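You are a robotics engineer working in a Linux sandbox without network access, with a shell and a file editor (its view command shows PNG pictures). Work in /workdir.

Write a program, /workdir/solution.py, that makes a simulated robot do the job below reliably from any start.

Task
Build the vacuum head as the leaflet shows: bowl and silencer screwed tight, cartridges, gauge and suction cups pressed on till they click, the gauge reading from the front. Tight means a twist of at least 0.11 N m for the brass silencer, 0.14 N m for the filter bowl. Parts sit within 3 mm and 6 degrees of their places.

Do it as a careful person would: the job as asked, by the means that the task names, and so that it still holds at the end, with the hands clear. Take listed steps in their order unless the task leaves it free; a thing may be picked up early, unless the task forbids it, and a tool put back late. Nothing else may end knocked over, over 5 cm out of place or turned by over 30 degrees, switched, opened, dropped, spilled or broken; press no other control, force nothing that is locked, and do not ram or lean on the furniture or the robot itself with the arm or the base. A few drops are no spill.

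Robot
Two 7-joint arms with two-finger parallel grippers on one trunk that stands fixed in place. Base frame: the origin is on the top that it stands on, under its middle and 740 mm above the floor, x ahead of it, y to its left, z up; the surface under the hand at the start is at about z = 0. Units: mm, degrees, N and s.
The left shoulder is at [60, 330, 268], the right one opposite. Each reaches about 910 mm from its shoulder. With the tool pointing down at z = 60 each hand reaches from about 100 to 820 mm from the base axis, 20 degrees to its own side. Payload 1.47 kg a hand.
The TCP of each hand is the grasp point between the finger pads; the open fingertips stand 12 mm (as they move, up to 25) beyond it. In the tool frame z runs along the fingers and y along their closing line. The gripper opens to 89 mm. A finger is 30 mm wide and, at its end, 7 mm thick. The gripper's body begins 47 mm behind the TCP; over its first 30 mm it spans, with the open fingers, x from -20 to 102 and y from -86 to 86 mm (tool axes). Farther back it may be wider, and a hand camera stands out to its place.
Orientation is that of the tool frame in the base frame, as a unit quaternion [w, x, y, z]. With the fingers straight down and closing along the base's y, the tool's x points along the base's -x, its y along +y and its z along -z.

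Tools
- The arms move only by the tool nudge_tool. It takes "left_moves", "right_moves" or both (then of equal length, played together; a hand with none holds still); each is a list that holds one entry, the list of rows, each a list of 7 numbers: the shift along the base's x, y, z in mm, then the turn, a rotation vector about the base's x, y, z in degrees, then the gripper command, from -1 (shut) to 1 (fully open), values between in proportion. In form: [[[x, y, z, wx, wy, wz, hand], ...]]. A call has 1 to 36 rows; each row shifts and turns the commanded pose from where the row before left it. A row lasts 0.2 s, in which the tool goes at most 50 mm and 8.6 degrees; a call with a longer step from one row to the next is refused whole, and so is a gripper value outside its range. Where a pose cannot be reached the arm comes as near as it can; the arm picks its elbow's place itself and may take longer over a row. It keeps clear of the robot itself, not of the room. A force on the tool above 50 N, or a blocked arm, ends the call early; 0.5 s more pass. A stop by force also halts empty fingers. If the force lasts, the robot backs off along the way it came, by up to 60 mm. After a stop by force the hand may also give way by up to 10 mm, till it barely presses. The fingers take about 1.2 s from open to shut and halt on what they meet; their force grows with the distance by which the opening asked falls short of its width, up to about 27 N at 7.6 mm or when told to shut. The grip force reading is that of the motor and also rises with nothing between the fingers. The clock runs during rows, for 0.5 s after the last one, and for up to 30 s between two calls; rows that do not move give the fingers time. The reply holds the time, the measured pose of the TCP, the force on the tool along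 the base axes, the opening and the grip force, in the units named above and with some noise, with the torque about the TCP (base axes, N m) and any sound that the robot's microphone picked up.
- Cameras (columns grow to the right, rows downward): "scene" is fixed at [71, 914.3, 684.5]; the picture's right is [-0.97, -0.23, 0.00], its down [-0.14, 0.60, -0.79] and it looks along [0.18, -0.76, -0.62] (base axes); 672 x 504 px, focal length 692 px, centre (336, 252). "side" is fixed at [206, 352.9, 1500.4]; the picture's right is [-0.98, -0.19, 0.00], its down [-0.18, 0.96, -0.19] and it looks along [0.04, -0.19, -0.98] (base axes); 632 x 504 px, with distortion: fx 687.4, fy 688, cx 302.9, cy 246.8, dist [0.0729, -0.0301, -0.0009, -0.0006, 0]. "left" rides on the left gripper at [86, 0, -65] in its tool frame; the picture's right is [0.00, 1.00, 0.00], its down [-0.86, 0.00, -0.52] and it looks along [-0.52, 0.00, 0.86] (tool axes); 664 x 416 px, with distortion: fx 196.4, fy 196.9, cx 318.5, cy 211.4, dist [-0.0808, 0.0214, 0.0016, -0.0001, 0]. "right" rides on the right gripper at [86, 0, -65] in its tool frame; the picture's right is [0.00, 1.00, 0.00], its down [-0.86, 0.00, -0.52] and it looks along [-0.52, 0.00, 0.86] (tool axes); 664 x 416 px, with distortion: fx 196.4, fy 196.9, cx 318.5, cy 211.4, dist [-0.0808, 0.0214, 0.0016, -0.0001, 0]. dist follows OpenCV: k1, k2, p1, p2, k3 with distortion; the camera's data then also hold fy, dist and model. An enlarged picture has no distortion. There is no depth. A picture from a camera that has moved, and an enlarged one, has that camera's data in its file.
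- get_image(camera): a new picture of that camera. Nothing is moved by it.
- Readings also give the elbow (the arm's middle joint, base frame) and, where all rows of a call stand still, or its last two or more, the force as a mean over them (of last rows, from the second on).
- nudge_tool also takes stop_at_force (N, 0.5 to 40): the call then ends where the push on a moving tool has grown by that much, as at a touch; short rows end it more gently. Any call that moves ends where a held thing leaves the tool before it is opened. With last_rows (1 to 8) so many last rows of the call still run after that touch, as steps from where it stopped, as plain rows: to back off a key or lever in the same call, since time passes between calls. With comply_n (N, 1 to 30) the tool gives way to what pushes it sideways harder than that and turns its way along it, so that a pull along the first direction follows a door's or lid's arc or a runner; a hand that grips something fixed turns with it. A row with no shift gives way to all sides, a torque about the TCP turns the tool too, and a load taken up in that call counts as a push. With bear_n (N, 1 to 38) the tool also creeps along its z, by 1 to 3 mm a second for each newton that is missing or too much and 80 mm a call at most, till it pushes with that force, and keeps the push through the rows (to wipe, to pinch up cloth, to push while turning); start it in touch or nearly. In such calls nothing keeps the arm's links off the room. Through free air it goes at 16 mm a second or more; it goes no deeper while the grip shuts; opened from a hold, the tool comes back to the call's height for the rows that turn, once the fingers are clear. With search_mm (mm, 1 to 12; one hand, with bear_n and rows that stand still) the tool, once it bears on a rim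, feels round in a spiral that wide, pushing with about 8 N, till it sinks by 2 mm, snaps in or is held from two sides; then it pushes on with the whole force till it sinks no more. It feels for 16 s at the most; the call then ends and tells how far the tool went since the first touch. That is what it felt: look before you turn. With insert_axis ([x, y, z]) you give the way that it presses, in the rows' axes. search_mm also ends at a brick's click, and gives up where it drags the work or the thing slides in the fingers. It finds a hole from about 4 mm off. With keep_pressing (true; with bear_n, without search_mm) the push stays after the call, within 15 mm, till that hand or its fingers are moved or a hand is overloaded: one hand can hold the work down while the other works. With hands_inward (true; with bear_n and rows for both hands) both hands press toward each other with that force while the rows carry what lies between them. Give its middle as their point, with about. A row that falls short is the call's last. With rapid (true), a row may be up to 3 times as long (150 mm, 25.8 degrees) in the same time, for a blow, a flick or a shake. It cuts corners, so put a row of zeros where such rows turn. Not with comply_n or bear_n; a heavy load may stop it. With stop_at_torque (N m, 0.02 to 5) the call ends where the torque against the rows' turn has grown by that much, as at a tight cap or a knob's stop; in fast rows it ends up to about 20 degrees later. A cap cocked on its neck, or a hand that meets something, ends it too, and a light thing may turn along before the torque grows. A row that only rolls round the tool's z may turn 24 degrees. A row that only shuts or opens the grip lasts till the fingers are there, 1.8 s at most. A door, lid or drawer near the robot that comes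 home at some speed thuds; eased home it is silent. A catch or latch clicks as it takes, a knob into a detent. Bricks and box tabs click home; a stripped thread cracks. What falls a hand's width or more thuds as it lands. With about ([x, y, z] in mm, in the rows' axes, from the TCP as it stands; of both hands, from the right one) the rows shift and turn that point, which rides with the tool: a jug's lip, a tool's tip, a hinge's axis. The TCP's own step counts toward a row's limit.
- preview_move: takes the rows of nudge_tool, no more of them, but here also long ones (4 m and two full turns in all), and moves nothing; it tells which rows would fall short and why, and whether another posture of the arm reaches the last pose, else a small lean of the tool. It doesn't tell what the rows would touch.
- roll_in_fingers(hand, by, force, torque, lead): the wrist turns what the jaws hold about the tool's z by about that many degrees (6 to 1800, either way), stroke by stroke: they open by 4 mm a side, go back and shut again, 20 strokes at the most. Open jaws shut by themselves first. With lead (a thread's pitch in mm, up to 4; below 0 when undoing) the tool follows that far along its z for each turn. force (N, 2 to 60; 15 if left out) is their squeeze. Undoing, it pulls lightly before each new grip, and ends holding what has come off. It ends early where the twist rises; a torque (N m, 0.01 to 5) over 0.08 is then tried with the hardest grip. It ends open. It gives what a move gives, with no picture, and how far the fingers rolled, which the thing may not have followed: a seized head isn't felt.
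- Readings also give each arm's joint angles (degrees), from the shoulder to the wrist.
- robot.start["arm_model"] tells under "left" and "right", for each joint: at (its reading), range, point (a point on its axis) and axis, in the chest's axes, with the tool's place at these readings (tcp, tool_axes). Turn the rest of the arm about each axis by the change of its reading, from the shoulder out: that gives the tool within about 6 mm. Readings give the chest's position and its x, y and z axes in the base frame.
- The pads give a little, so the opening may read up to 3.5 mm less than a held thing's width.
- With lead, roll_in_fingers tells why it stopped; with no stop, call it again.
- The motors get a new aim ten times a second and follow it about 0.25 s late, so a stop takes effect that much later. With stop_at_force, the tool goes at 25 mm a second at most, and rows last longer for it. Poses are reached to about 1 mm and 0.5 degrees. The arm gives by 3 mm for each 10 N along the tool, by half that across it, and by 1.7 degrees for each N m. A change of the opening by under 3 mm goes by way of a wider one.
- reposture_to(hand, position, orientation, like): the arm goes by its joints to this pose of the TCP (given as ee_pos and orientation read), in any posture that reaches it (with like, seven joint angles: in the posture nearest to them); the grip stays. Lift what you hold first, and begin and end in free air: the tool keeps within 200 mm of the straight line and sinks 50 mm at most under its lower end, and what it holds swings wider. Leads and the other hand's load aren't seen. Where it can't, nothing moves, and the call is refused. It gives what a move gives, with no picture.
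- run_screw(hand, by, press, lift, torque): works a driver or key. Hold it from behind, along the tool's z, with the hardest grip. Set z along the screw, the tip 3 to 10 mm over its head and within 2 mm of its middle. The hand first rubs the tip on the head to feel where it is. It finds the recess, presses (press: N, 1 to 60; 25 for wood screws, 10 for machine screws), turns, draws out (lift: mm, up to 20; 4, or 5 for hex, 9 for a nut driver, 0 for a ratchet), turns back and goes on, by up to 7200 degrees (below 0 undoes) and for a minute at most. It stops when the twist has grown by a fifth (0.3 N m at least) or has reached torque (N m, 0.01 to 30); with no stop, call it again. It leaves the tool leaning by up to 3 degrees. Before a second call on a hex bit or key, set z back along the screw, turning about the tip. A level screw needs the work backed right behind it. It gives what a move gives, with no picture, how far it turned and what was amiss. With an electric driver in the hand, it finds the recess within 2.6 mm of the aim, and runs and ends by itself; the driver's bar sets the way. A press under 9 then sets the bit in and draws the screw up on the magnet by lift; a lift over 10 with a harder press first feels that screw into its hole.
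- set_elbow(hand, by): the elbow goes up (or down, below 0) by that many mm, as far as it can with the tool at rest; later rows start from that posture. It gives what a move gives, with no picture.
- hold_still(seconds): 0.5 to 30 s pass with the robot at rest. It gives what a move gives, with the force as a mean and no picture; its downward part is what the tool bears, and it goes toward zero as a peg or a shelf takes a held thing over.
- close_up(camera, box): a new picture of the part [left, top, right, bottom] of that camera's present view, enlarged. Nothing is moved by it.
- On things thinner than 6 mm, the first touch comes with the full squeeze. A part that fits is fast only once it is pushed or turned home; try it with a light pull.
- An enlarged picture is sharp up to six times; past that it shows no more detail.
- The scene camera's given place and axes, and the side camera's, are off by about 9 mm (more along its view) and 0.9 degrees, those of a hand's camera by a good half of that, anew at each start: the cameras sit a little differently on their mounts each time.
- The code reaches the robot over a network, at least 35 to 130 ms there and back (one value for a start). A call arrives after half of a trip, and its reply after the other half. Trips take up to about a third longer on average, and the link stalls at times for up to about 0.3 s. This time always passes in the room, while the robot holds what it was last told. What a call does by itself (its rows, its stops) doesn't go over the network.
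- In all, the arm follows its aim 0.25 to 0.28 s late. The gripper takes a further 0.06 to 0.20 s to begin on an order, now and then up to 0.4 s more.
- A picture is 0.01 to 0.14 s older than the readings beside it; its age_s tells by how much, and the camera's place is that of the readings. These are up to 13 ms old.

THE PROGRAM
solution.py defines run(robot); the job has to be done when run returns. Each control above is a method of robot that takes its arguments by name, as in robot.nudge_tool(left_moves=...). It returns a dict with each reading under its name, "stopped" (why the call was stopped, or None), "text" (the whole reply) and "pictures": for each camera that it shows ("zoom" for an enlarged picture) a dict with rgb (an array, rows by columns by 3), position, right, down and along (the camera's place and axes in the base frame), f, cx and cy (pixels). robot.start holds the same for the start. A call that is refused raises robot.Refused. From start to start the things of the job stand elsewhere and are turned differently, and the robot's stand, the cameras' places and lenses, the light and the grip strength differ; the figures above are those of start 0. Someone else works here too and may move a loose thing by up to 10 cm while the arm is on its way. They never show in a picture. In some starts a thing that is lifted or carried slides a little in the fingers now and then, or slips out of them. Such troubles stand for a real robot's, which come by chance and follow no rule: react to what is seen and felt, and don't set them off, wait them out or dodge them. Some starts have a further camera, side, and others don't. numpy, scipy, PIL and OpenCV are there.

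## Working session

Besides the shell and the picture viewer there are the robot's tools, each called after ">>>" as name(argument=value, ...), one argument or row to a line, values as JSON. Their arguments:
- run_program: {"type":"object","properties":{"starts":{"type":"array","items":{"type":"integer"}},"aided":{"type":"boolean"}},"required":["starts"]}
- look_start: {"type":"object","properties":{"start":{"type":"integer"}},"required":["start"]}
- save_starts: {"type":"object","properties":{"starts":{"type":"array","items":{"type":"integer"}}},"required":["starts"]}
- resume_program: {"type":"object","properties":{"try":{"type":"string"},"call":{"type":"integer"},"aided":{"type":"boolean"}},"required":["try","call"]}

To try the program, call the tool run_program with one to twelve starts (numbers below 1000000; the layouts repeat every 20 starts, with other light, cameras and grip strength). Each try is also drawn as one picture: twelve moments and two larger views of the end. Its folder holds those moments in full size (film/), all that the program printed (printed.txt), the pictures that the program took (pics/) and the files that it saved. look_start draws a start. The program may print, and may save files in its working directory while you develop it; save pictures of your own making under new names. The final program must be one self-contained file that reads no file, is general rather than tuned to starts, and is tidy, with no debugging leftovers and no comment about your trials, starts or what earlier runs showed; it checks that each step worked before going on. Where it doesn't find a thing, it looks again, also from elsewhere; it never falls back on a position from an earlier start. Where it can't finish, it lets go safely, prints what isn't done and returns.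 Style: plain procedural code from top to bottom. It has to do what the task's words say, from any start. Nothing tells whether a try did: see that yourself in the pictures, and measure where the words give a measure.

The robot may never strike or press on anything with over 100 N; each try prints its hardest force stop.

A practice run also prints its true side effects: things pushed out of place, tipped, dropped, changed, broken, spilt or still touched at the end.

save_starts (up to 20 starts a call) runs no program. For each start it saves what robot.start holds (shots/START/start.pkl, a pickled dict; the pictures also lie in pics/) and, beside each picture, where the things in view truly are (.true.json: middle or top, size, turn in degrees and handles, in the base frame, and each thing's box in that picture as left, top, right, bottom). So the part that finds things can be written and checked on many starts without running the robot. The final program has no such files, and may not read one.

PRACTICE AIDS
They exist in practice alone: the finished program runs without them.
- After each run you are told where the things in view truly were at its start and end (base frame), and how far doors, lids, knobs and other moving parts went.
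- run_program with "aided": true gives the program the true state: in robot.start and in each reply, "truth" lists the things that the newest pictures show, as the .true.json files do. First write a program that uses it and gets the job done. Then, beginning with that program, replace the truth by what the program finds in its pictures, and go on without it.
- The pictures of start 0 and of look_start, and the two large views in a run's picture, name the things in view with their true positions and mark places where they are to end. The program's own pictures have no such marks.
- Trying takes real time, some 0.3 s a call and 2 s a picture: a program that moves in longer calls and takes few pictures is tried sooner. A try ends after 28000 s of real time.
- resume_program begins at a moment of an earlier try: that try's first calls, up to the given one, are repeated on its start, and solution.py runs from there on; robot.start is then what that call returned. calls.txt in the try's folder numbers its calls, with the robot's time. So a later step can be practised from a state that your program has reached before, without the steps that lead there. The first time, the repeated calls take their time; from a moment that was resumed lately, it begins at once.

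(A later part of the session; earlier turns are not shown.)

```bash
cd /workdir && ls -la && wc -l src/*.py && cat build.sh
```

```text
total 168
drwxr-xr-x  7 agent agent  4096 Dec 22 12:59 .
drwxr-xr-x 22 root  root   4096 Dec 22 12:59 ..
-rwxr-xr-x  1 agent agent   227 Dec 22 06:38 build.sh
-rw-r--r--  1 agent agent  2564 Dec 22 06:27 cal008.pkl
-rw-r--r--  1 agent agent  4534 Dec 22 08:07 dev.py
-rw-r--r--  1 agent agent   220 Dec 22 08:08 ed.py
-rwxr-xr-x  1 agent agent   415 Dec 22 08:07 ev.sh
-rw-r--r--  1 agent agent  1409 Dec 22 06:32 ev008.py
-rw-r--r--  1 agent agent  1622 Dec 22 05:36 geo.py
-rw-r--r--  1 agent agent  3838 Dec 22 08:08 lab.py
-rw-r--r--  1 agent agent   572 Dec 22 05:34 mont.py
drwxr-xr-x  2 agent agent  4096 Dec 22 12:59 pics
drwxr-xr-x 40 agent agent  4096 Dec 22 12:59 runs
-rw-r--r--  1 agent agent  1300 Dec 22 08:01 sets010.pkl
drwxr-xr-x 22 agent agent  4096 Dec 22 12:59 shots
-rw-r--r--  1 agent agent 85939 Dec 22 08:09 solution.py
drwxr-xr-x  2 agent agent  4096 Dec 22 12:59 src
drwxr-xr-x  3 agent agent  4096 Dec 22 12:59 start0
-rw-r--r--  1 agent agent  2625 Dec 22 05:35 xlib.py
  253 src/10_motion.py
   76 src/20_camera.py
   95 src/25_edges.py
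   79 src/30_block.py
  126 src/35_parts.py
  135 src/40_room.py
  240 src/45_finding.py
   75 src/50_travel.py
  107 src/55_survey.py
  203 src/60_planning.py
  162 src/70_handling.py
  174 src/80_fitting.py
   96 src/90_main.py
 1821 total
#!/bin/bash
# ./build.sh dev|final
cd /workdir; if [ "$1" = final ]; then cat src/*.py > solution.py; else cat src/*.py dev.py > solution.py; fi; python3 -c "import ast;ast.parse(open('solution.py').read())"; wc -l solution.py
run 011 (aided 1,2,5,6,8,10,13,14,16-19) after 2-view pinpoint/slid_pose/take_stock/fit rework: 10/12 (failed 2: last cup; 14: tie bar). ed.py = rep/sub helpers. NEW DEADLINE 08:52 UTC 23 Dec
```

```bash
cd /workdir && cat src/00* 2>/dev/null; cat src/10_motion.py src/20_camera.py
```

```text
"""Builds the vacuum head with two arms, guided by the hand cameras and the wrist force.

Units are mm, degrees and N. A pose is a 4 x 4 matrix in the base frame. A part's own frame
has its origin in the middle of its foot and its z along its axis.
"""
from types import SimpleNamespace

import cv2
import numpy as np
from scipy.ndimage import gaussian_filter1d, map_coordinates
from scipy.optimize import least_squares
from scipy.spatial.transform import Rotation

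HANDS = ("left", "right")
SIDE = {"left": 1.0, "right": -1.0}
OTHER = {"left": "right", "right": "left"}
UP = np.array([0.0, 0.0, 1.0])
FULL_GAP = 89.0

cell = SimpleNamespace()  # the robot, its last reply and all that is known about the table


class Trouble(Exception):
    """A step did not work out; the caller looks again and retries."""


# ---------------------------------------------------------------- geometry

def unit(v):
    return v / np.maximum(np.linalg.norm(v, axis=-1, keepdims=True), 1e-9)


def wrap(angle):
    return (angle + 180.0) % 360.0 - 180.0


def heading(v):
    return np.degrees(np.arctan2(v[1], v[0]))


def level(angle):
    """The level unit vector with this heading."""
    return np.array([np.cos(np.radians(angle)), np.sin(np.radians(angle)), 0.0])


def frame(origin=(0, 0, 0), yaw=0.0, tilt=0.0):
    """A pose turned by yaw about the vertical, whose z leans by tilt toward its own x."""
    c, s = np.cos(np.radians(yaw)), np.sin(np.radians(yaw))
    ct, st = np.cos(np.radians(tilt)), np.sin(np.radians(tilt))
    return np.array([[c * ct, -s, c * st, origin[0]],
                     [s * ct, c, s * st, origin[1]],
                     [-st, 0.0, ct, origin[2]],
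                     [0.0, 0.0, 0.0, 1.0]])


def tool_frame(origin, yaw, pitch=0.0):
    """Fingers down, camera side toward yaw; a positive pitch raises the camera side."""
    return frame(origin, yaw, -pitch) @ np.diag([1.0, -1.0, -1.0, 1.0])


def yaw_and_pitch(tool):
    yaw = heading(-tool[:3, 1]) - 90.0
    return wrap(yaw), np.degrees(np.arctan2(tool[:3, 2] @ level(yaw), -tool[2, 2]))


def apply(pose, points):
    return np.asarray(points, float) @ pose[:3, :3].T + pose[:3, 3]


def shifted(pose, by):
    moved = pose.copy()
    moved[:3, 3] += by
    return moved


def at_height(pose, z):
    return shifted(pose, UP * (z - pose[2, 3]))


def turn_between(a, b):
    return Rotation.from_matrix(b[:3, :3] @ a[:3, :3].T).as_rotvec(degrees=True)


# ---------------------------------------------------------------- arms

UPPER_ARM, FOREARM, WRIST_OFFSET, WRIST_TO_TCP = 297.7, 351.2, 76.0, 247.0


def finger_reach(gap):
    """How far the fingertips stand beyond the TCP at this opening."""
    return np.sqrt(55.0 ** 2 - (gap / 2 - 9.0) ** 2) - 29.9


def posture(hand, tool):
    """The arm for this tool pose with the elbow straight up; span is from shoulder to wrist."""
    shoulder, axis = cell.shoulder[hand], tool[:3, 2]
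    behind = tool[:3, 3] - WRIST_TO_TCP * axis
    elbow = shoulder + UP * 100.0
    for _ in range(4):
        inward = unit(np.cross(axis, np.cross(elbow - behind, axis)))
        arm = behind + WRIST_OFFSET * inward - shoulder
        span = np.linalg.norm(arm)
        cos = np.clip((UPPER_ARM ** 2 + span ** 2 - FOREARM ** 2) / (2 * UPPER_ARM * span), -1, 1)
        above = unit(np.cross(arm, np.cross(UP, arm)))
        elbow = shoulder + UPPER_ARM * (cos * arm / span + np.sqrt(1 - cos ** 2) * above)
    return SimpleNamespace(span=span, elbow=elbow, wrist=shoulder + arm,
                           last_joint=np.degrees(np.arctan2(inward @ tool[:3, 1], -inward @ tool[:3, 0])))


def measured(hand):
    w, x, y, z = cell.reply[hand + "_orientation"]
    pose = np.eye(4)
    pose[:3, :3] = Rotation.from_quat([x, y, z, w]).as_matrix()
    pose[:3, 3] = cell.reply[hand + "_ee_pos"]
    return pose


def finger_gap(hand):
    return cell.reply[hand + "_finger_gap"]


def rows_through(start, poses, gap):
    grip = float(np.clip(2 * gap / FULL_GAP - 1, -1, 1))
    return [[*map(float, b[:3, 3] - a[:3, 3]), *map(float, turn_between(a, b)), grip]
            for a, b in zip([start, *poses], poses)]


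def command(control, **arguments):
    """Calls one of the robot's moving controls and keeps its reply. False if it was stopped."""
    try:
        cell.reply = getattr(cell.robot, control)(**arguments)
    except cell.robot.Refused as refusal:
        raise Trouble("%s was refused: %s" % (control, refusal))
    cell.heard += str(cell.reply.get("heard") or "")
    return not cell.reply["stopped"]


def follow(hand, poses, gap=None, **options):
    """Runs the tool through the poses, one to a row. False if it was stopped on the way."""
    if gap is not None:
        cell.gap[hand] = gap
    for first in range(0, len(poses), 36):
        some = poses[first:first + 36]
        rows = rows_through(cell.aim[hand], some, cell.gap[hand])
        through = command("nudge_tool", **{hand + "_moves": [rows]}, **options)
        real = measured(hand)
        astray = (np.linalg.norm(real[:3, 3] - some[-1][:3, 3]) > 4.0
                  or np.linalg.norm(turn_between(real, some[-1])) > 2.0)
        cell.aim[hand] = real if astray or not through or "bear_n" in options else some[-1]
        if not through:
            return False
    return True


def line(start, end, step):
    """Poses along a straight line, with no row longer than step."""
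    shift, turn = end[:3, 3] - start[:3, 3], turn_between(start, end)
    count = int(np.ceil(max(np.linalg.norm(shift) / step, np.linalg.norm(turn) / 6.0, 1e-3)))
    poses = []
    for share in np.arange(1, count + 1) / count:
        pose = shifted(start, share * shift)
        pose[:3, :3] = Rotation.from_rotvec(share * turn, degrees=True).as_matrix() @ start[:3, :3]
        poses.append(pose)
    return poses


def glide(hand, goal, step=25.0, gap=None, **options):
    return follow(hand, line(cell.aim[hand], goal, step), gap, **options)


def settle(hand, goal):
    """Takes up an error with which the arm has reached a pose."""
    for _ in range(3):
        error = goal[:3, 3] - measured(hand)[:3, 3]
        if np.linalg.norm(error[:2]) < 1.0 and abs(error[2]) < 1.5:
            return
        follow(hand, [shifted(goal, cell.aim[hand][:3, 3] - goal[:3, 3] + 0.6 * np.clip(error, -8, 8))])


def lift_elbow(hand):
    """Brings the elbow back on top; left to drift aside, it would run a shoulder joint to its end."""
    if np.linalg.norm(cell.reply[hand + "_elbow"] - posture(hand, cell.aim[hand]).elbow) > 90.0:
        command("set_elbow", hand=hand, by=300.0)


def set_gap(hand, gap):
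    follow(hand, [cell.aim[hand]], gap)


def crossing(hand, start, end, step):
    """Poses from start to end that keep off the arm's own column and within its wrist's range."""
    (yaw0, pitch0), (yaw1, pitch1) = yaw_and_pitch(start), yaw_and_pitch(end)
    column = cell.shoulder[hand] * [1, 1, 0]

    def pose_at(share, turn):
        origin = start[:3, 3] + share * (end[:3, 3] - start[:3, 3])
        ends = [np.linalg.norm((p[:3, 3] - column)[:2]) for p in (start, end)]
        least = min(ends[0] + share * (ends[1] - ends[0]), 240.0)
        out = (origin - column) * [1, 1, 0]
        origin = origin + unit(out) * max(least - np.linalg.norm(out), 0.0)
        return tool_frame(origin, yaw0 + share * turn, pitch0 + share * (pitch1 - pitch0))

    def last_joint_after(turn):
        angles = [posture(hand, pose_at(share, turn)).last_joint for share in np.linspace(0, 1, 13)]
        reading = -SIDE[hand] * cell.reply[hand + "_joint angles"][6]
        here = np.allclose(start[:2], cell.aim[hand][:2])
        return abs((reading + wrap(angles[0] - reading) if here else angles[0]) + wrap(np.diff(angles)).sum())

    short = wrap(yaw1 - yaw0)
    turn = min((short, short - np.copysign(360.0, short)), key=last_joint_after)
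    track = np.array([pose_at(share, turn)[:3, 3] for share in np.linspace(0, 1, 13)])
    longest = 12 * np.linalg.norm(np.diff(track, axis=0), axis=1).max()
    count = int(np.ceil(max(longest / step, np.hypot(turn, pitch1 - pitch0) / 7.5, 1e-3)))
    pace = np.array([0.4] + [1.0] * count + [0.4]) if count > 2 else np.ones(count)
    return [pose_at(share, turn) for share in np.cumsum(pace) / pace.sum()]


def route(hand, start, goal, height, step):
    """Straight up to the height, across, and straight down to the goal."""
    over_start = at_height(start, max(start[2, 3], height))
    over_goal = at_height(goal, max(goal[2, 3], height))
    poses = line(start, over_start, 20.0) if height > start[2, 3] else []
    poses += crossing(hand, over_start, over_goal, step)
    return poses + (line(over_goal, goal, 20.0) if height > goal[2, 3] else [])


def reachable(hand, poses):
    """Asks the robot whether the arm can follow these poses from where it is."""
    some = poses[::-1][::int(np.ceil(len(poses) / 36))][::-1]
    rows = rows_through(cell.aim[hand], some, cell.gap[hand])
    try:
        reply = cell.robot.preview_move(**{hand + "_moves": [rows]})
    except cell.robot.Refused:
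        return False
    return "fall short" not in reply["text"]


def connect(robot):
    cell.robot, cell.reply, cell.heard = robot, robot.start, ""
    chest = np.array(robot.start["chest position"])
    cell.shoulder = {hand: chest + robot.start["arm_model"][hand]["point"][1] for hand in HANDS}
    cell.aim = {hand: measured(hand) for hand in HANDS}
    cell.gap = {hand: FULL_GAP for hand in HANDS}
    cell.holding = {hand: None for hand in HANDS}
    cell.lens = {hand: robot.start["pictures"][hand] for hand in HANDS}
    cell.mount_error = {hand: np.zeros(7) for hand in HANDS}
    cell.camera_in_tool = {hand: np.linalg.inv(measured(hand)) @ view_of(hand, cell.lens[hand]).nominal
                           for hand in HANDS}
    cell.table_colour = {hand: table_colour(view_of(hand, cell.lens[hand])) for hand in HANDS}
    cell.block, cell.block_for, cell.leaflet, cell.searches = None, {}, None, 0
    cell.hand, cell.tangled, cell.parts, cell.fitted, cell.bad_grips = "right", set(), [], [], []


# ---------------------------------------------------------------- cameras

def view_of(hand, picture):
    """A hand camera's picture with the tool's pose at that moment."""
    pose = np.eye(4)
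    axes = np.column_stack([picture["right"], picture["down"], picture["along"]])
    pose[:3, :3] = Rotation.from_matrix(axes).as_matrix()
    pose[:3, 3] = picture["position"]
    return SimpleNamespace(hand=hand, rgb=picture["rgb"], nominal=pose, tool=measured(hand),
                           gap=finger_gap(hand), f=picture["f"], dist=picture.get("dist"),
                           centre=np.array([picture["cx"], picture["cy"]]), cache={})


def camera_pose(view, error=None):
    """The camera's pose with its mounting error (shift, turn, focal length in %) taken out."""
    error = cell.mount_error[view.hand] if error is None else error
    mount = np.eye(4)
    mount[:3, :3] = cv2.Rodrigues(np.radians(error[3:6]))[0]
    mount[:3, 3] = error[:3]
    return view.nominal @ mount, view.f * (1 + error[6] / 100)


def lens_gain(view, flat):
    if view.dist is None:
        return 1.0
    r2 = (flat ** 2).sum(-1, keepdims=True)
    return 1 + view.dist[0] * r2 + view.dist[1] * r2 ** 2


def project(view, points, error=None):
    pose, f = camera_pose(view, error)
    local = (np.asarray(points, float) - pose[:3, 3]) @ pose[:3, :3]
    flat = local[..., :2] / np.maximum(local[..., 2:], 1.0)
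    return view.centre + f * flat * lens_gain(view, flat)


def on_plane(view, pixels, z):
    """Where the rays through these pixels meet the level plane at height z."""
    pose, f = camera_pose(view)
    bent = flat = (np.asarray(pixels, float) - view.centre) / f
    for _ in range(0 if view.dist is None else 12):
        flat = bent / lens_gain(view, flat)
    rays = np.concatenate([flat, np.ones_like(flat[..., :1])], -1) @ pose[:3, :3].T
    return pose[:3, 3] + rays * (z - pose[2, 3]) / np.minimum(rays[..., 2:], -1e-3)


def pixels_per_mm(view, point):
    pose, f = camera_pose(view)
    return f / max((point - pose[:3, 3]) @ pose[:3, 2], 1.0)


def in_picture(view, pixels, margin=1):
    rows, columns = view.rgb.shape[:2]
    return ((pixels >= margin) & (pixels < np.array([columns, rows]) - 1 - margin)).all(-1)


def sample(image, pixels):
    return map_coordinates(image, [pixels[..., 1], pixels[..., 0]], order=1, mode="nearest")


def nearest(image, pixels):
    columns = np.clip(pixels[..., 0] + 0.5, 0, image.shape[1] - 1).astype(int)
    return image[np.clip(pixels[..., 1] + 0.5, 0, image.shape[0] - 1).astype(int), columns]


def look(hand, target, radius):
    """An enlarged picture that holds a ball of this radius round the target."""
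    whole = view_of(hand, cell.lens[hand])
    whole.nominal = measured(hand) @ cell.camera_in_tool[hand]
    rows, columns = whole.rgb.shape[:2]
    half = np.clip(radius * pixels_per_mm(whole, target), rows / 12, rows / 2) * np.array([columns / rows, 1])
    middle = np.clip(project(whole, target), half, np.array([columns, rows]) - half)
    reply = cell.robot.close_up(camera=hand, box=[*map(float, middle - half), *map(float, middle + half)])
    return view_of(hand, reply["pictures"]["zoom"])
```

```bash
cd /workdir && cat src/25_edges.py src/30_block.py src/35_parts.py src/40_room.py
```

```text
# ---------------------------------------------------------------- colours and edges

def log_colour(rgb):
    """Brightness, red over green and blue over green, as logarithms."""
    red, green, blue = np.moveaxis(np.log(np.asarray(rgb, np.float32) + 5.0), -1, 0)
    return np.stack([(red + green + blue) / 3, red - green, blue - green], -1)


def table_colour(view):
    """The commonest warm colour in the picture."""
    colours = log_colour(view.rgb[::3, ::3]).reshape(-1, 3)
    warmth = colours[:, 1] - colours[:, 2]
    return np.median(colours[warmth > np.percentile(warmth, 80) - 0.12], axis=0)


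def against_table(view):
    """Each pixel's log colour less that of the table near it, so that the light drops out."""
    colours = log_colour(cv2.GaussianBlur(view.rgb, (0, 0), 0.8)) - cell.table_colour[view.hand]
    small = colours[::4, ::4]
    table = ((np.abs(small) < [0.6, 0.06, 0.07]).all(-1, keepdims=True)).astype(np.float32)
    near = cv2.GaussianBlur(small * table, (0, 0), 12) / (cv2.GaussianBlur(table, (0, 0), 12)[..., None] + 0.05)
    return colours - cv2.resize(near, colours.shape[1::-1])


def colour_mask(view, name):
    """The pixels that have this colour."""
    if name not in view.cache:
        light, red, blue = np.moveaxis(against_table(view), -1, 0)
        cool, dull = blue - red, (red > -0.25) & (blue < 0.5)
        view.cache.update(
            blue=(blue > 0.45) & (red < -0.2),
            orange=red > 0.28,
            green=(red < -0.25) & (blue < 0.2),
            brass=(cool < -0.12) & (red < 0.28),
            plain=dull & ((cool > 0.07) | (cool > -0.03) & (light < -0.8)),
            metal=dull & (cool > 0.12) & (light > -0.9),
            pale=dull & (cool > 0.035) & (light > -0.6),
            bright=dull & (cool > 0.07) & (light > -0.2),
            dark=dull & (light < -0.55))
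    return view.cache[name]


def contrast(view):
    """Brightness and two colour differences, in parts of the table's brightness."""
    if "contrast" not in view.cache:
        red, green, blue = np.moveaxis(view.rgb.astype(np.float32), -1, 0)
        channels = np.stack([(red + green + blue) / 3, 1.5 * (red - green), red + green - 2 * blue])
        view.cache["contrast"] = channels / np.float32(np.exp(cell.table_colour[view.hand][0]))
    return view.cache["contrast"]


def edge_strength(view, pixels, normals, blur):
    """From 0 to 1: how clearly an edge with that normal runs through each pixel."""
    if ("edges", blur) not in view.cache:
        smooth = np.array([cv2.GaussianBlur(channel, (0, 0), blur) for channel in contrast(view)])
        down, right = np.gradient(smooth * np.float32(2.5 * np.hypot(blur, 1.0)), axis=(1, 2))
        view.cache["edges", blur] = np.dstack([(right * right).sum(0), (right * down).sum(0),
                                               (down * down).sum(0)])
    xx, xy, yy = np.moveaxis(nearest(view.cache["edges", blur], pixels), -1, 0)
    across = xx * normals[..., 0] ** 2 + 2 * xy * normals[..., 0] * normals[..., 1] + yy * normals[..., 1] ** 2
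    across, along = np.sqrt(np.abs(across)), np.sqrt(np.abs(xx + yy - across))
    return np.clip((across - 1.5 * along) / (across + 0.05), 0.0, 1.0)


def picture_normals(view, points, tangents):
    """The pixels of points on an outline, and the outline's normals there."""
    pixels = project(view, points)
    along = unit(project(view, points + 0.1 * tangents) - pixels)
    return pixels, along[..., ::-1] * [1, -1]


def nearest_edges(view, pixels, normals, reach):
    """Along each normal, the strongest edge within about this many pixels, and its weight."""
    steps = np.linspace(-1.0, 1.0, 41) * (reach + 3.0)
    lines = pixels[:, None] + steps[:, None] * normals[:, None]
    spacing = steps[1] - steps[0]
    slopes = [gaussian_filter1d(sample(channel, lines), max(0.9 / spacing, 1.0), order=1, mode="nearest")
              for channel in contrast(view)]
    slope = np.linalg.norm(slopes, axis=0) / spacing
    peaks = (slope[:, 1:-1] >= slope[:, :-2]) & (slope[:, 1:-1] > slope[:, 2:])
    merit = peaks * np.minimum(slope[:, 1:-1], 0.08) * np.exp(-(steps[1:-1] / reach) ** 2)
    rows, best = np.arange(len(pixels)), merit.argmax(1) + 1
    before, peak, after = (slope[rows, best + k] for k in (-1, 0, 1))
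    between = np.clip(0.5 * (after - before) / np.maximum(2 * peak - before - after, 1e-9), -0.5, 0.5)
    weight = np.minimum(merit.max(1) / 0.025, 1.0) * in_picture(view, pixels, reach)
    return pixels + (steps[best] + between * spacing)[:, None] * normals, weight


def circle(centre, radius, count):
    """Points and tangents of a level circle."""
    angles = np.arange(count) * 2 * np.pi / count
    spokes = np.column_stack([np.cos(angles), np.sin(angles), np.zeros(count)])
    return np.asarray(centre, float) + radius * spokes, np.cross(UP, spokes)


# ---------------------------------------------------------------- the block

BLOCK_TOP = 50.0
GREEN_PORTS = ((-32.0, 68.0), (-32.0, 4.0))
GAUGE_PORT, SILENCER_PORT, FILTER_PORT = (-30.0, -64.0), (34.0, -35.0), (30.0, 45.0)
POSTS = ((37.0, 135.0), (-37.0, 135.0), (37.0, -135.0), (-37.0, -135.0))
RINGS = [(port, 13.5) for port in GREEN_PORTS] + [(GAUGE_PORT, 10.5), (SILENCER_PORT, 12.0)]
MOUNT_SPREAD = np.array([4.0, 4.0, 8.0, 0.7, 0.7, 0.7, 0.1])


def block_likeness(view, block):
    """From 0 to 1: a dark top with a light ring round the gauge's port and the filter's."""
    grid = np.array([[x, y, BLOCK_TOP] for x in (-50, 0, 50) for y in (-150, -100, -10, 100, 150)])
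    light = contrast(view)[0]
    pixels = project(view, apply(block, grid))
    top = nearest(light, pixels)
    plain = in_picture(view, pixels) & (np.abs(top / np.median(top) - 1) < 0.35) & (top < 0.8)
    rings = []
    for port, radius in ((GAUGE_PORT, 9.0), (FILTER_PORT, 16.0)):
        band = [circle([*port, BLOCK_TOP], radius + wider, 16)[0] for wider in np.arange(-5, 9)]
        rings.append(np.mean(nearest(light, project(view, apply(block, band))).max(0) > 1.4 * np.median(top)))
    return plain.mean() * np.mean(rings)


def block_in(view):
    """The block's rough pose from its two green rings, with its likeness."""
    green = cv2.dilate(colour_mask(view, "green").astype(np.uint8), np.ones((3, 3)))
    _, _, stats, _ = cv2.connectedComponentsWithStats(green)
    middles = stats[1:, :2] + (stats[1:, 2:4] - 1) / 2
    spots = on_plane(view, middles[stats[1:, 4] >= 20], BLOCK_TOP)
    best = (0.0, None)
    for first in spots:
        for second in spots:
            if abs(np.linalg.norm(first - second) - 64.0) < 8.0:
                block = frame(yaw=heading(first - second) - 90.0)
                block[:2, 3] = ((first + second) / 2 - apply(block, [*np.mean(GREEN_PORTS, 0), 0]))[:2]
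                best = max(best, (block_likeness(view, block), block), key=lambda found: found[0])
    return best


def ring_edges(view, block, search, reach):
    """Finds each ring within search mm of its place, and its edge within reach mm of that."""
    found = []
    for port, radius in RINGS:
        points, tangents = circle([*port, BLOCK_TOP], radius, 40)
        pixels, normals = picture_normals(view, apply(block, points), tangents @ block[:3, :3].T)
        scale = pixels_per_mm(view, apply(block, points[0]))
        shifts = square_of_shifts(search * scale, 1.5)
        match = edge_strength(view, pixels + shifts[:, None], normals, 2.0).mean(1)
        found.append((points, normals, *nearest_edges(view, pixels + shifts[match.argmax()], normals, reach * scale)))
    return [np.concatenate(column) for column in zip(*found)]


def fit_rings(views, block):
    """Sets the camera's mounting error from the rings; gives the block's pose and the share that fits."""
    hand = views[0].hand
    guess = np.r_[cell.mount_error[hand], block[:2, 3], heading(block[:3, 0])]

    def placed(values):
        return frame([*values[7:9], 0.0], values[9])

    def misfit(values):
        return np.concatenate([((project(view, apply(placed(values), points), values[:7]) - edges)
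                                * normals).sum(1) * weight for view, (points, normals, edges, weight) in seen]
                              + [values[:7] / MOUNT_SPREAD])

    for search, reach in ((24.0, 2.0), (6.0, 1.5), (0.0, 1.0), (0.0, 1.0)):
        seen = [(view, ring_edges(view, placed(guess), search, reach)) for view in views]
        guess = least_squares(misfit, guess, loss="soft_l1", f_scale=0.4).x
        cell.mount_error[hand] = guess[:7]
    weights = np.concatenate([edges[3] for _, edges in seen])
    return placed(guess), np.mean(weights * (np.abs(misfit(guess)[:-7]) < 0.8))


def square_of_shifts(reach, step):
    steps = np.arange(-round(reach / step), round(reach / step) + 1) * step
    return np.stack(np.meshgrid(steps, steps), -1).reshape(-1, 2)


# ---------------------------------------------------------------- the parts

class Kind(SimpleNamespace):
    """The shape, colours and grip of one sort of part."""
    __eq__, __hash__ = object.__eq__, object.__hash__


class Part(SimpleNamespace):
    """A part on the table or on the block: its kind, its pose and how well it was seen."""
    __eq__, __hash__ = object.__eq__, object.__hash__


def stretch(start, end, spacing=3.0):
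    """Points and tangents of a straight edge."""
    start, end = np.asarray(start, float), np.asarray(end, float)
    count = int(np.ceil(np.linalg.norm(end - start) / spacing))
    points = start + np.outer((np.arange(count) + 0.5) / count, end - start)
    return points, np.tile(unit(end - start), (count, 1))


def joined(pieces):
    return [np.concatenate(column) for column in zip(*pieces)]


def round_kind(name, profile, tilts, **facts):
    """A turned part. Each corner of its profile is (radius, height, colour from there on)."""
    corners = np.array([corner[:2] for corner in profile], float)
    runs = unit(np.diff(corners, axis=0))
    rims, skin = [], []
    for k, (radius, z, colour) in enumerate(profile):
        sharp = k in (0, len(runs)) or runs[k - 1, 0] * runs[k, 1] - runs[k - 1, 1] * runs[k, 0] > 0.5
        if radius > 0 and (sharp or colour != profile[k - 1][2]):
            rims.append(circle([0, 0, z], radius, int(2 * radius) + 4))
        if colour:
            for r, _, height in stretch([radius, 0, z], np.insert(corners[k + 1], 1, 0), 7.0)[0]:
                ring = circle([0, 0, height], r, int(r) + 2)[0]
                normals = unit(ring * [1, 1, 0]) * runs[k, 1] - UP * runs[k, 0]
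                skin.append((ring, normals, np.full(len(ring), colour, object)))
    walls = [(low, high) for low, high in zip(corners, corners[1:]) if high[1] - low[1] > 2.5]
    return Kind(name=name, corners=corners, core=np.zeros(2), rims=joined(rims), skin=joined(skin),
                walls=walls, tilts=tilts, height=corners[-1, 1], radius=corners[:, 0].max(), **facts)


def bar_kind(name, on_edge, **facts):
    """A bar, 110 by 28 by 12 with round corners and a hole for each post, flat or on its long edge."""
    rims = []
    for z in (0.0, 12.0):
        points, tangents = circle([0, 0, z], 5.0, 12)
        rims.append((points + np.sign(points.round(3)) * [50, 9, 0], tangents))
        for side in (1, -1):
            rims += [stretch([-50, 14 * side, z], [50, 14 * side, z], 5.0),
                     stretch([55 * side, -9, z], [55 * side, 9, z]), circle([37 * side, 0, z], 6.3, 16)]
    points, tangents = joined(rims)
    core, radius, height = np.array([50.0, 9.0]), 5.0, 12.0
    if on_edge:
        points, tangents = points[:, [0, 2, 1]] + [0, -6, 14], tangents[:, [0, 2, 1]]
        core, radius, height = np.array([53.0, 5.0]), 1.0, 28.0
    top = np.array([[x, y * (core[1] + radius), height] for x in (-49, -24, -12, 0, 12, 24, 49)
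                    for y in (-0.7, -0.2, 0.2, 0.7)])
    return Kind(name=name, corners=np.array([[radius, 0.0], [radius, height]]), core=core, rims=[points, tangents],
                skin=[top, np.tile(UP, (len(top), 1)), np.full(len(top), "metal", object)],
                walls=[], tilts=(0.0,), height=height, radius=radius, **facts)


# tilts: the ways it can lie; hold: the height at which it is gripped; width: its width there.
ELEMENT = round_kind("filter element", [(6.4, 0, "pale"), (11.9, 0, "pale"), (11.9, 35.7, "pale"), (6.4, 36, None)],
                     (0.0, 90.0), key="plain", hold=28.0, width=24.0)
BOWL = round_kind("filter bowl", [(18, 0, "dark"), (22.6, 0.4, "dark"), (22.4, 12.2, "dark"), (20.6, 12.2, "plain"),
                                  (20.4, 39, "plain"), (19.2, 41.8, "plain"), (0, 43, None)],
                  (0.0, 94.0, 180.0), key="plain", hold=30.0, width=40.6)
SILENCER = round_kind("silencer", [(0, 0, "brass"), (6.4, 0, "brass"), (6.4, 10, "brass"), (11.3, 10, "brass"),
                                   (11.3, 17.8, "brass"), (10.4, 17.8, "brass"), (10.4, 45, "brass"),
                                   (9, 47.9, "brass"), (0, 48, None)],
                      (0.0, 91.0, 180.0), key="brass", hold=33.0, width=21.0)
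CARTRIDGE = round_kind("cartridge", [(0, 0, "pale"), (7, 0.4, "pale"), (8, 4, "pale"), (8, 21.5, "green"),
                                     (10.5, 21.6, "green"), (10.5, 40, "green"), (9.4, 43, "green"), (0, 43, None)],
                       (0.0, 90.0, 180.0), key="green", hold=35.0, width=21.0)
GAUGE = round_kind("gauge", [(0, 0, "brass"), (4.9, 0, "brass"), (4.9, 18, "brass"), (8, 18, "brass"), (8, 26, "dark"),
                             (19.8, 27.6, "dark"), (19.8, 45.4, "dark"), (18.2, 46, "bright"), (0, 46, None)],
                   (0.0, 90.0, 60.0, 180.0), key="plain", hold=37.0, width=40.0)
SLEEVE = round_kind("sleeve", [(6.4, 0, "orange"), (10.9, 0.5, "orange"), (10.9, 39.7, "orange"), (6.4, 40, None)],
                    (0.0, 90.0), key="orange", hold=30.0, width=22.0)
CUP = round_kind("suction cup", [(4.7, 0, "plain"), (12, 0, "plain"), (12, 14, "blue"), (12.5, 16.5, "blue"),
                                 (19.4, 20.9, "blue"), (12.5, 26, "blue"), (19.4, 30.8, "blue"),
                                 (12.5, 35.5, "blue"), (20.4, 41.9, "blue"), (0, 42, None)],
                 (0.0, 87.0, 71.0, 180.0), key="blue", hold=27.0, width=41.0)
BAR = bar_kind("tie bar", False, key="plain", hold=10.0, width=28.0)
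BAR_ON_EDGE = bar_kind("tie bar", True, key="plain", hold=24.0, width=12.0)
BARS = (BAR, BAR_ON_EDGE)
KINDS = (CUP, SLEEVE, CARTRIDGE, SILENCER, GAUGE, BOWL, BAR, ELEMENT)


def tilt_of(pose):
    return np.degrees(np.arctan2(pose[:3, 2] @ level(yaw_of(pose)), pose[2, 2]))


def yaw_of(pose):
    return wrap(heading(pose[:3, 1]) - 90.0)


def middle_of(part):
    return apply(part.pose, UP * part.kind.height / 2)


def shaded(kind, points, eye):
    """Which of a part's own points its own body hides from the eye (all in its frame)."""
    probes = points[:, None] + np.geomspace(1.0, 50.0, 16)[:, None] * unit(eye - points)[:, None]
    out = np.linalg.norm(np.maximum(np.abs(probes[..., :2]) - kind.core, 0.0), axis=-1)
    body = np.interp(probes[..., 2], kind.corners[:, 1], kind.corners[:, 0], left=-1.0, right=-1.0)
    return (out < body - 0.2).any(1)


def outline(kind, eye):
    """Points and tangents, in the part's frame, of the edges that an eye there sees."""
    pieces = [kind.rims]
    for (r0, z0), (r1, z1) in kind.walls:
        cos = (r0 + (r1 - r0) / (z1 - z0) * (eye[2] - z0)) / max(np.hypot(*eye[:2]), 1e-6)
        if abs(cos) < 1:
            for side in (1, -1):
                spoke = level(heading(eye) + side * np.degrees(np.arccos(cos)))
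                pieces.append(stretch(r0 * spoke + z0 * UP, r1 * spoke + z1 * UP))
    points, tangents = joined(pieces)
    seen = ~shaded(kind, points, eye)
    return points[seen], tangents[seen]


# ---------------------------------------------------------------- what stands in the way

RACK_X, RACK_HOLES = -145.0, (78.0, 30.0, -18.0, -74.0)
LEAFLET_HALF_WIDTH, LEAFLET_SLOPE = 210.0, np.tan(np.radians(60.0))


def prism(pose, x, y, half_x, half_y, radius, top, slope=0.0):
    """An upright box with rounded edges that stands on the table; its top may rise along x."""
    return [*apply(pose, [x, y, 0.0])[:2], *pose[:2, 0], half_x, half_y, radius, top, slope]


def prism_of(part):
    """An upright prism round a part."""
    kind, flat = part.kind, frame(middle_of(part) * [1, 1, 0], yaw_of(part.pose))
    points = apply(np.linalg.inv(flat) @ part.pose, kind.rims[0])
    if abs(part.pose[2, 2]) > 0.98:
        return prism(flat, 0, 0, *kind.core, kind.radius, points[:, 2].max())
    return prism(flat, 0, 0, *np.abs(points[:, :2]).max(0), 0.0, points[:, 2].max())


def block_prism():
    return prism(cell.block, 0, 0, 62, 160, 0, BLOCK_TOP)


def rack_prism():
    return prism(cell.block, RACK_X, 0, 16, 100, 0, 22)


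def furniture():
    """The leaflet, the wall behind it and the robot's own stand."""
    base = np.eye(4)
    things = [prism(cell.leaflet, 95, 0, 95, LEAFLET_HALF_WIDTH, 0, 95 * LEAFLET_SLOPE + 3, LEAFLET_SLOPE),
              prism(cell.block, 420, 0, 50, 900, 0, 900),
              prism(base, 0, 0, 0, 0, 53, 70), prism(base, 0, 0, 77, 29, 0, 124), prism(base, 0, 0, 0, 0, 22, 600)]
    for shoulder in cell.shoulder.values():
        things += [prism(base, *shoulder[:2], 0, 0, 67, 14), prism(base, *shoulder[:2], 0, 0, 52, 330)]
    return things


def fixtures():
    """All that stays where it is: the furniture, the rack, the block and the parts fitted to it."""
    block = cell.block
    return (furniture() + [block_prism(), prism(block, 0, 0, 65, 186, 0, 6), rack_prism(),
                           prism(block, RACK_X, 0, 17, 123, 0, 6), prism(block, *FILTER_PORT, 0, 0, 18, 57),
                           prism(block, *FILTER_PORT, 0, 0, 6, 73)]
            + [prism(block, *post, 0, 0, 5, 120) for post in POSTS] + [prism_of(part) for part in cell.fitted])


def distances(prisms, points):
    """From each point to the nearest prism; below 0 inside one."""
    x, y, cos, sin, half_x, half_y, radius, top, slope = np.array(prisms, np.float32).T
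    points = np.asarray(points, np.float32)
    dx, dy = points[..., :1] - x, points[..., 1:2] - y
    along = dx * cos + dy * sin
    out_x, out_y = np.abs(along) - half_x, np.abs(dy * cos - dx * sin) - half_y
    beside = np.hypot(np.maximum(out_x, 0), np.maximum(out_y, 0)) + np.minimum(np.maximum(out_x, out_y), 0) - radius
    above = (points[..., 2:] - top - slope * along) / np.hypot(1, slope)
    return (np.hypot(np.maximum(beside, 0), np.maximum(above, 0)) + np.minimum(np.maximum(beside, above), 0)).min(-1)


def hand_boxes(gap):
    """The gripper as boxes in the tool frame, each as its lowest and highest corner."""
    tip, boxes = finger_reach(gap), []
    for side in (1, -1):
        for half_x, thick, front, back in ((15, 8, 0, 7), (15, 14, 7, 40), (15, 26, 38, 48), (10, 42, 48, 85)):
            boxes.append([[-half_x, side * gap / 2, tip - back], [half_x, side * (gap / 2 + thick), tip - front]])
    boxes += [[[-20, -52, -77], [20, 52, -47]], [[-32, -52, -150], [32, 52, -77]],
              [[-52, -18, -130], [-20, 18, -77]], [[30, -6, -125], [72, 6, -78]],
              [[70, -15, -92], [104, 15, -54]], [[-40, -40, -285], [40, 40, -150]]]
    return np.sort(np.array(boxes, float), axis=1)


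def hand_points(gap):
    """Points along the edges of the gripper's boxes."""
    points = []
    for low, high in hand_boxes(gap):
        spacing = 6.0 if high[2] > -20 else 12.0 if high[2] > -100 else 25.0
        axes = [np.linspace(a, b, int(np.ceil((b - a) / spacing)) + 1) for a, b in zip(low, high)]
        grid = np.stack(np.meshgrid(*axes), -1).reshape(-1, 3)
        points.append(grid[((grid == low) | (grid == high)).sum(1) >= 2])
    return np.concatenate(points)


def hidden(view, points, prisms):
    """Which points are out of the picture, or behind a prism or the hand's own fingers."""
    eye = camera_pose(view)[0][:3, 3]
    probes = points[:, None] + np.arange(3.0, 200.0, 7.0)[:, None] * unit(eye - points)[:, None]
    before_eye = np.arange(3.0, 200.0, 7.0) < np.linalg.norm(eye - points, axis=1)[:, None]
    behind = ((distances(prisms, probes) < -0.5) & before_eye).any(1)
    start, end = apply(np.linalg.inv(view.tool), eye), apply(np.linalg.inv(view.tool), points)
    crossings = (hand_boxes(view.gap + 1.0)[:9, :, None] - start) / (end - start + 1e-9)
    enters, leaves = crossings.min(1).max(-1), crossings.max(1).min(-1)
    fingers = ((enters < leaves) & (enters < 1.0) & (leaves > 0.0)).any(0)
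    return behind | fingers | ~in_picture(view, project(view, points))


def paint(view, prisms, margin):
    """The pixels that these prisms cover."""
    mask = np.zeros(view.rgb.shape[:2], np.uint8)
    pose = camera_pose(view)[0]
    for x, y, cos, sin, half_x, half_y, radius, top, slope in prisms:
        ring = circle([0, 0, 0], radius + margin, 16)[0]
        ring = ring + np.sign(ring + 1e-6) * [half_x, half_y, 0]
        ring = np.concatenate([ring + share * (np.roll(ring, 1, 0) - ring) for share in np.arange(8) / 8])
        points = np.concatenate([ring + np.outer(top + margin + slope * ring[:, 0], UP) * share
                                 for share in np.linspace(0, 1, 9)])
        points = apply(frame([x, y, 0], heading([cos, sin])), points)
        ahead = points[unit(points - pose[:3, 3]) @ pose[:3, 2] > 0.2]
        if len(ahead) > 2:
            cv2.fillConvexPoly(mask, cv2.convexHull(project(view, ahead).astype(np.int32)), 1)
    return mask > 0


def find_leaflet(views):
    """The middle of the leaflet's foot: where its outline has paper inside and table outside."""
    sides = [[[s / LEAFLET_SLOPE, side * (LEAFLET_HALF_WIDTH + out), s] for side in (1, -1)
              for s in np.arange(10.0, 130.0, 15.0)] for out in (-5.0, 5.0)]
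    foot = [[[x, y, z] for y in np.arange(-195.0, 200.0, 30.0)] for x, z in ((3.0, 5.0), (-6.0, 0.0))]
    inside, outside = np.array(foot[0] + sides[0]), np.array(foot[1] + sides[1])

    def best_of(centre, shifts, yaws):
        shifts, best = np.column_stack([shifts, np.zeros(len(shifts))]), (-1.0, None)
        for yaw in yaws:
            votes = np.zeros(len(shifts))
            for view in views:
                paper = colour_mask(view, "plain")
                pixels = [project(view, apply(frame(centre, yaw), edge) + shifts[:, None]) for edge in (inside, outside)]
                votes += (nearest(paper, pixels[0]) & ~nearest(paper, pixels[1]) & in_picture(view, pixels[0])).sum(1)
            best = max(best, (votes.max(), frame(centre + shifts[votes.argmax()], yaw)), key=lambda found: found[0])
        return best[1]

    rough = best_of(apply(cell.block, [170, 0, 0]), square_of_shifts(110.0, 5.0), np.arange(-24.0, 25.0, 2.0))
    return best_of(rough[:3, 3], square_of_shifts(8.0, 1.0), yaw_of(rough) + np.arange(-2.0, 2.1, 0.5))
```

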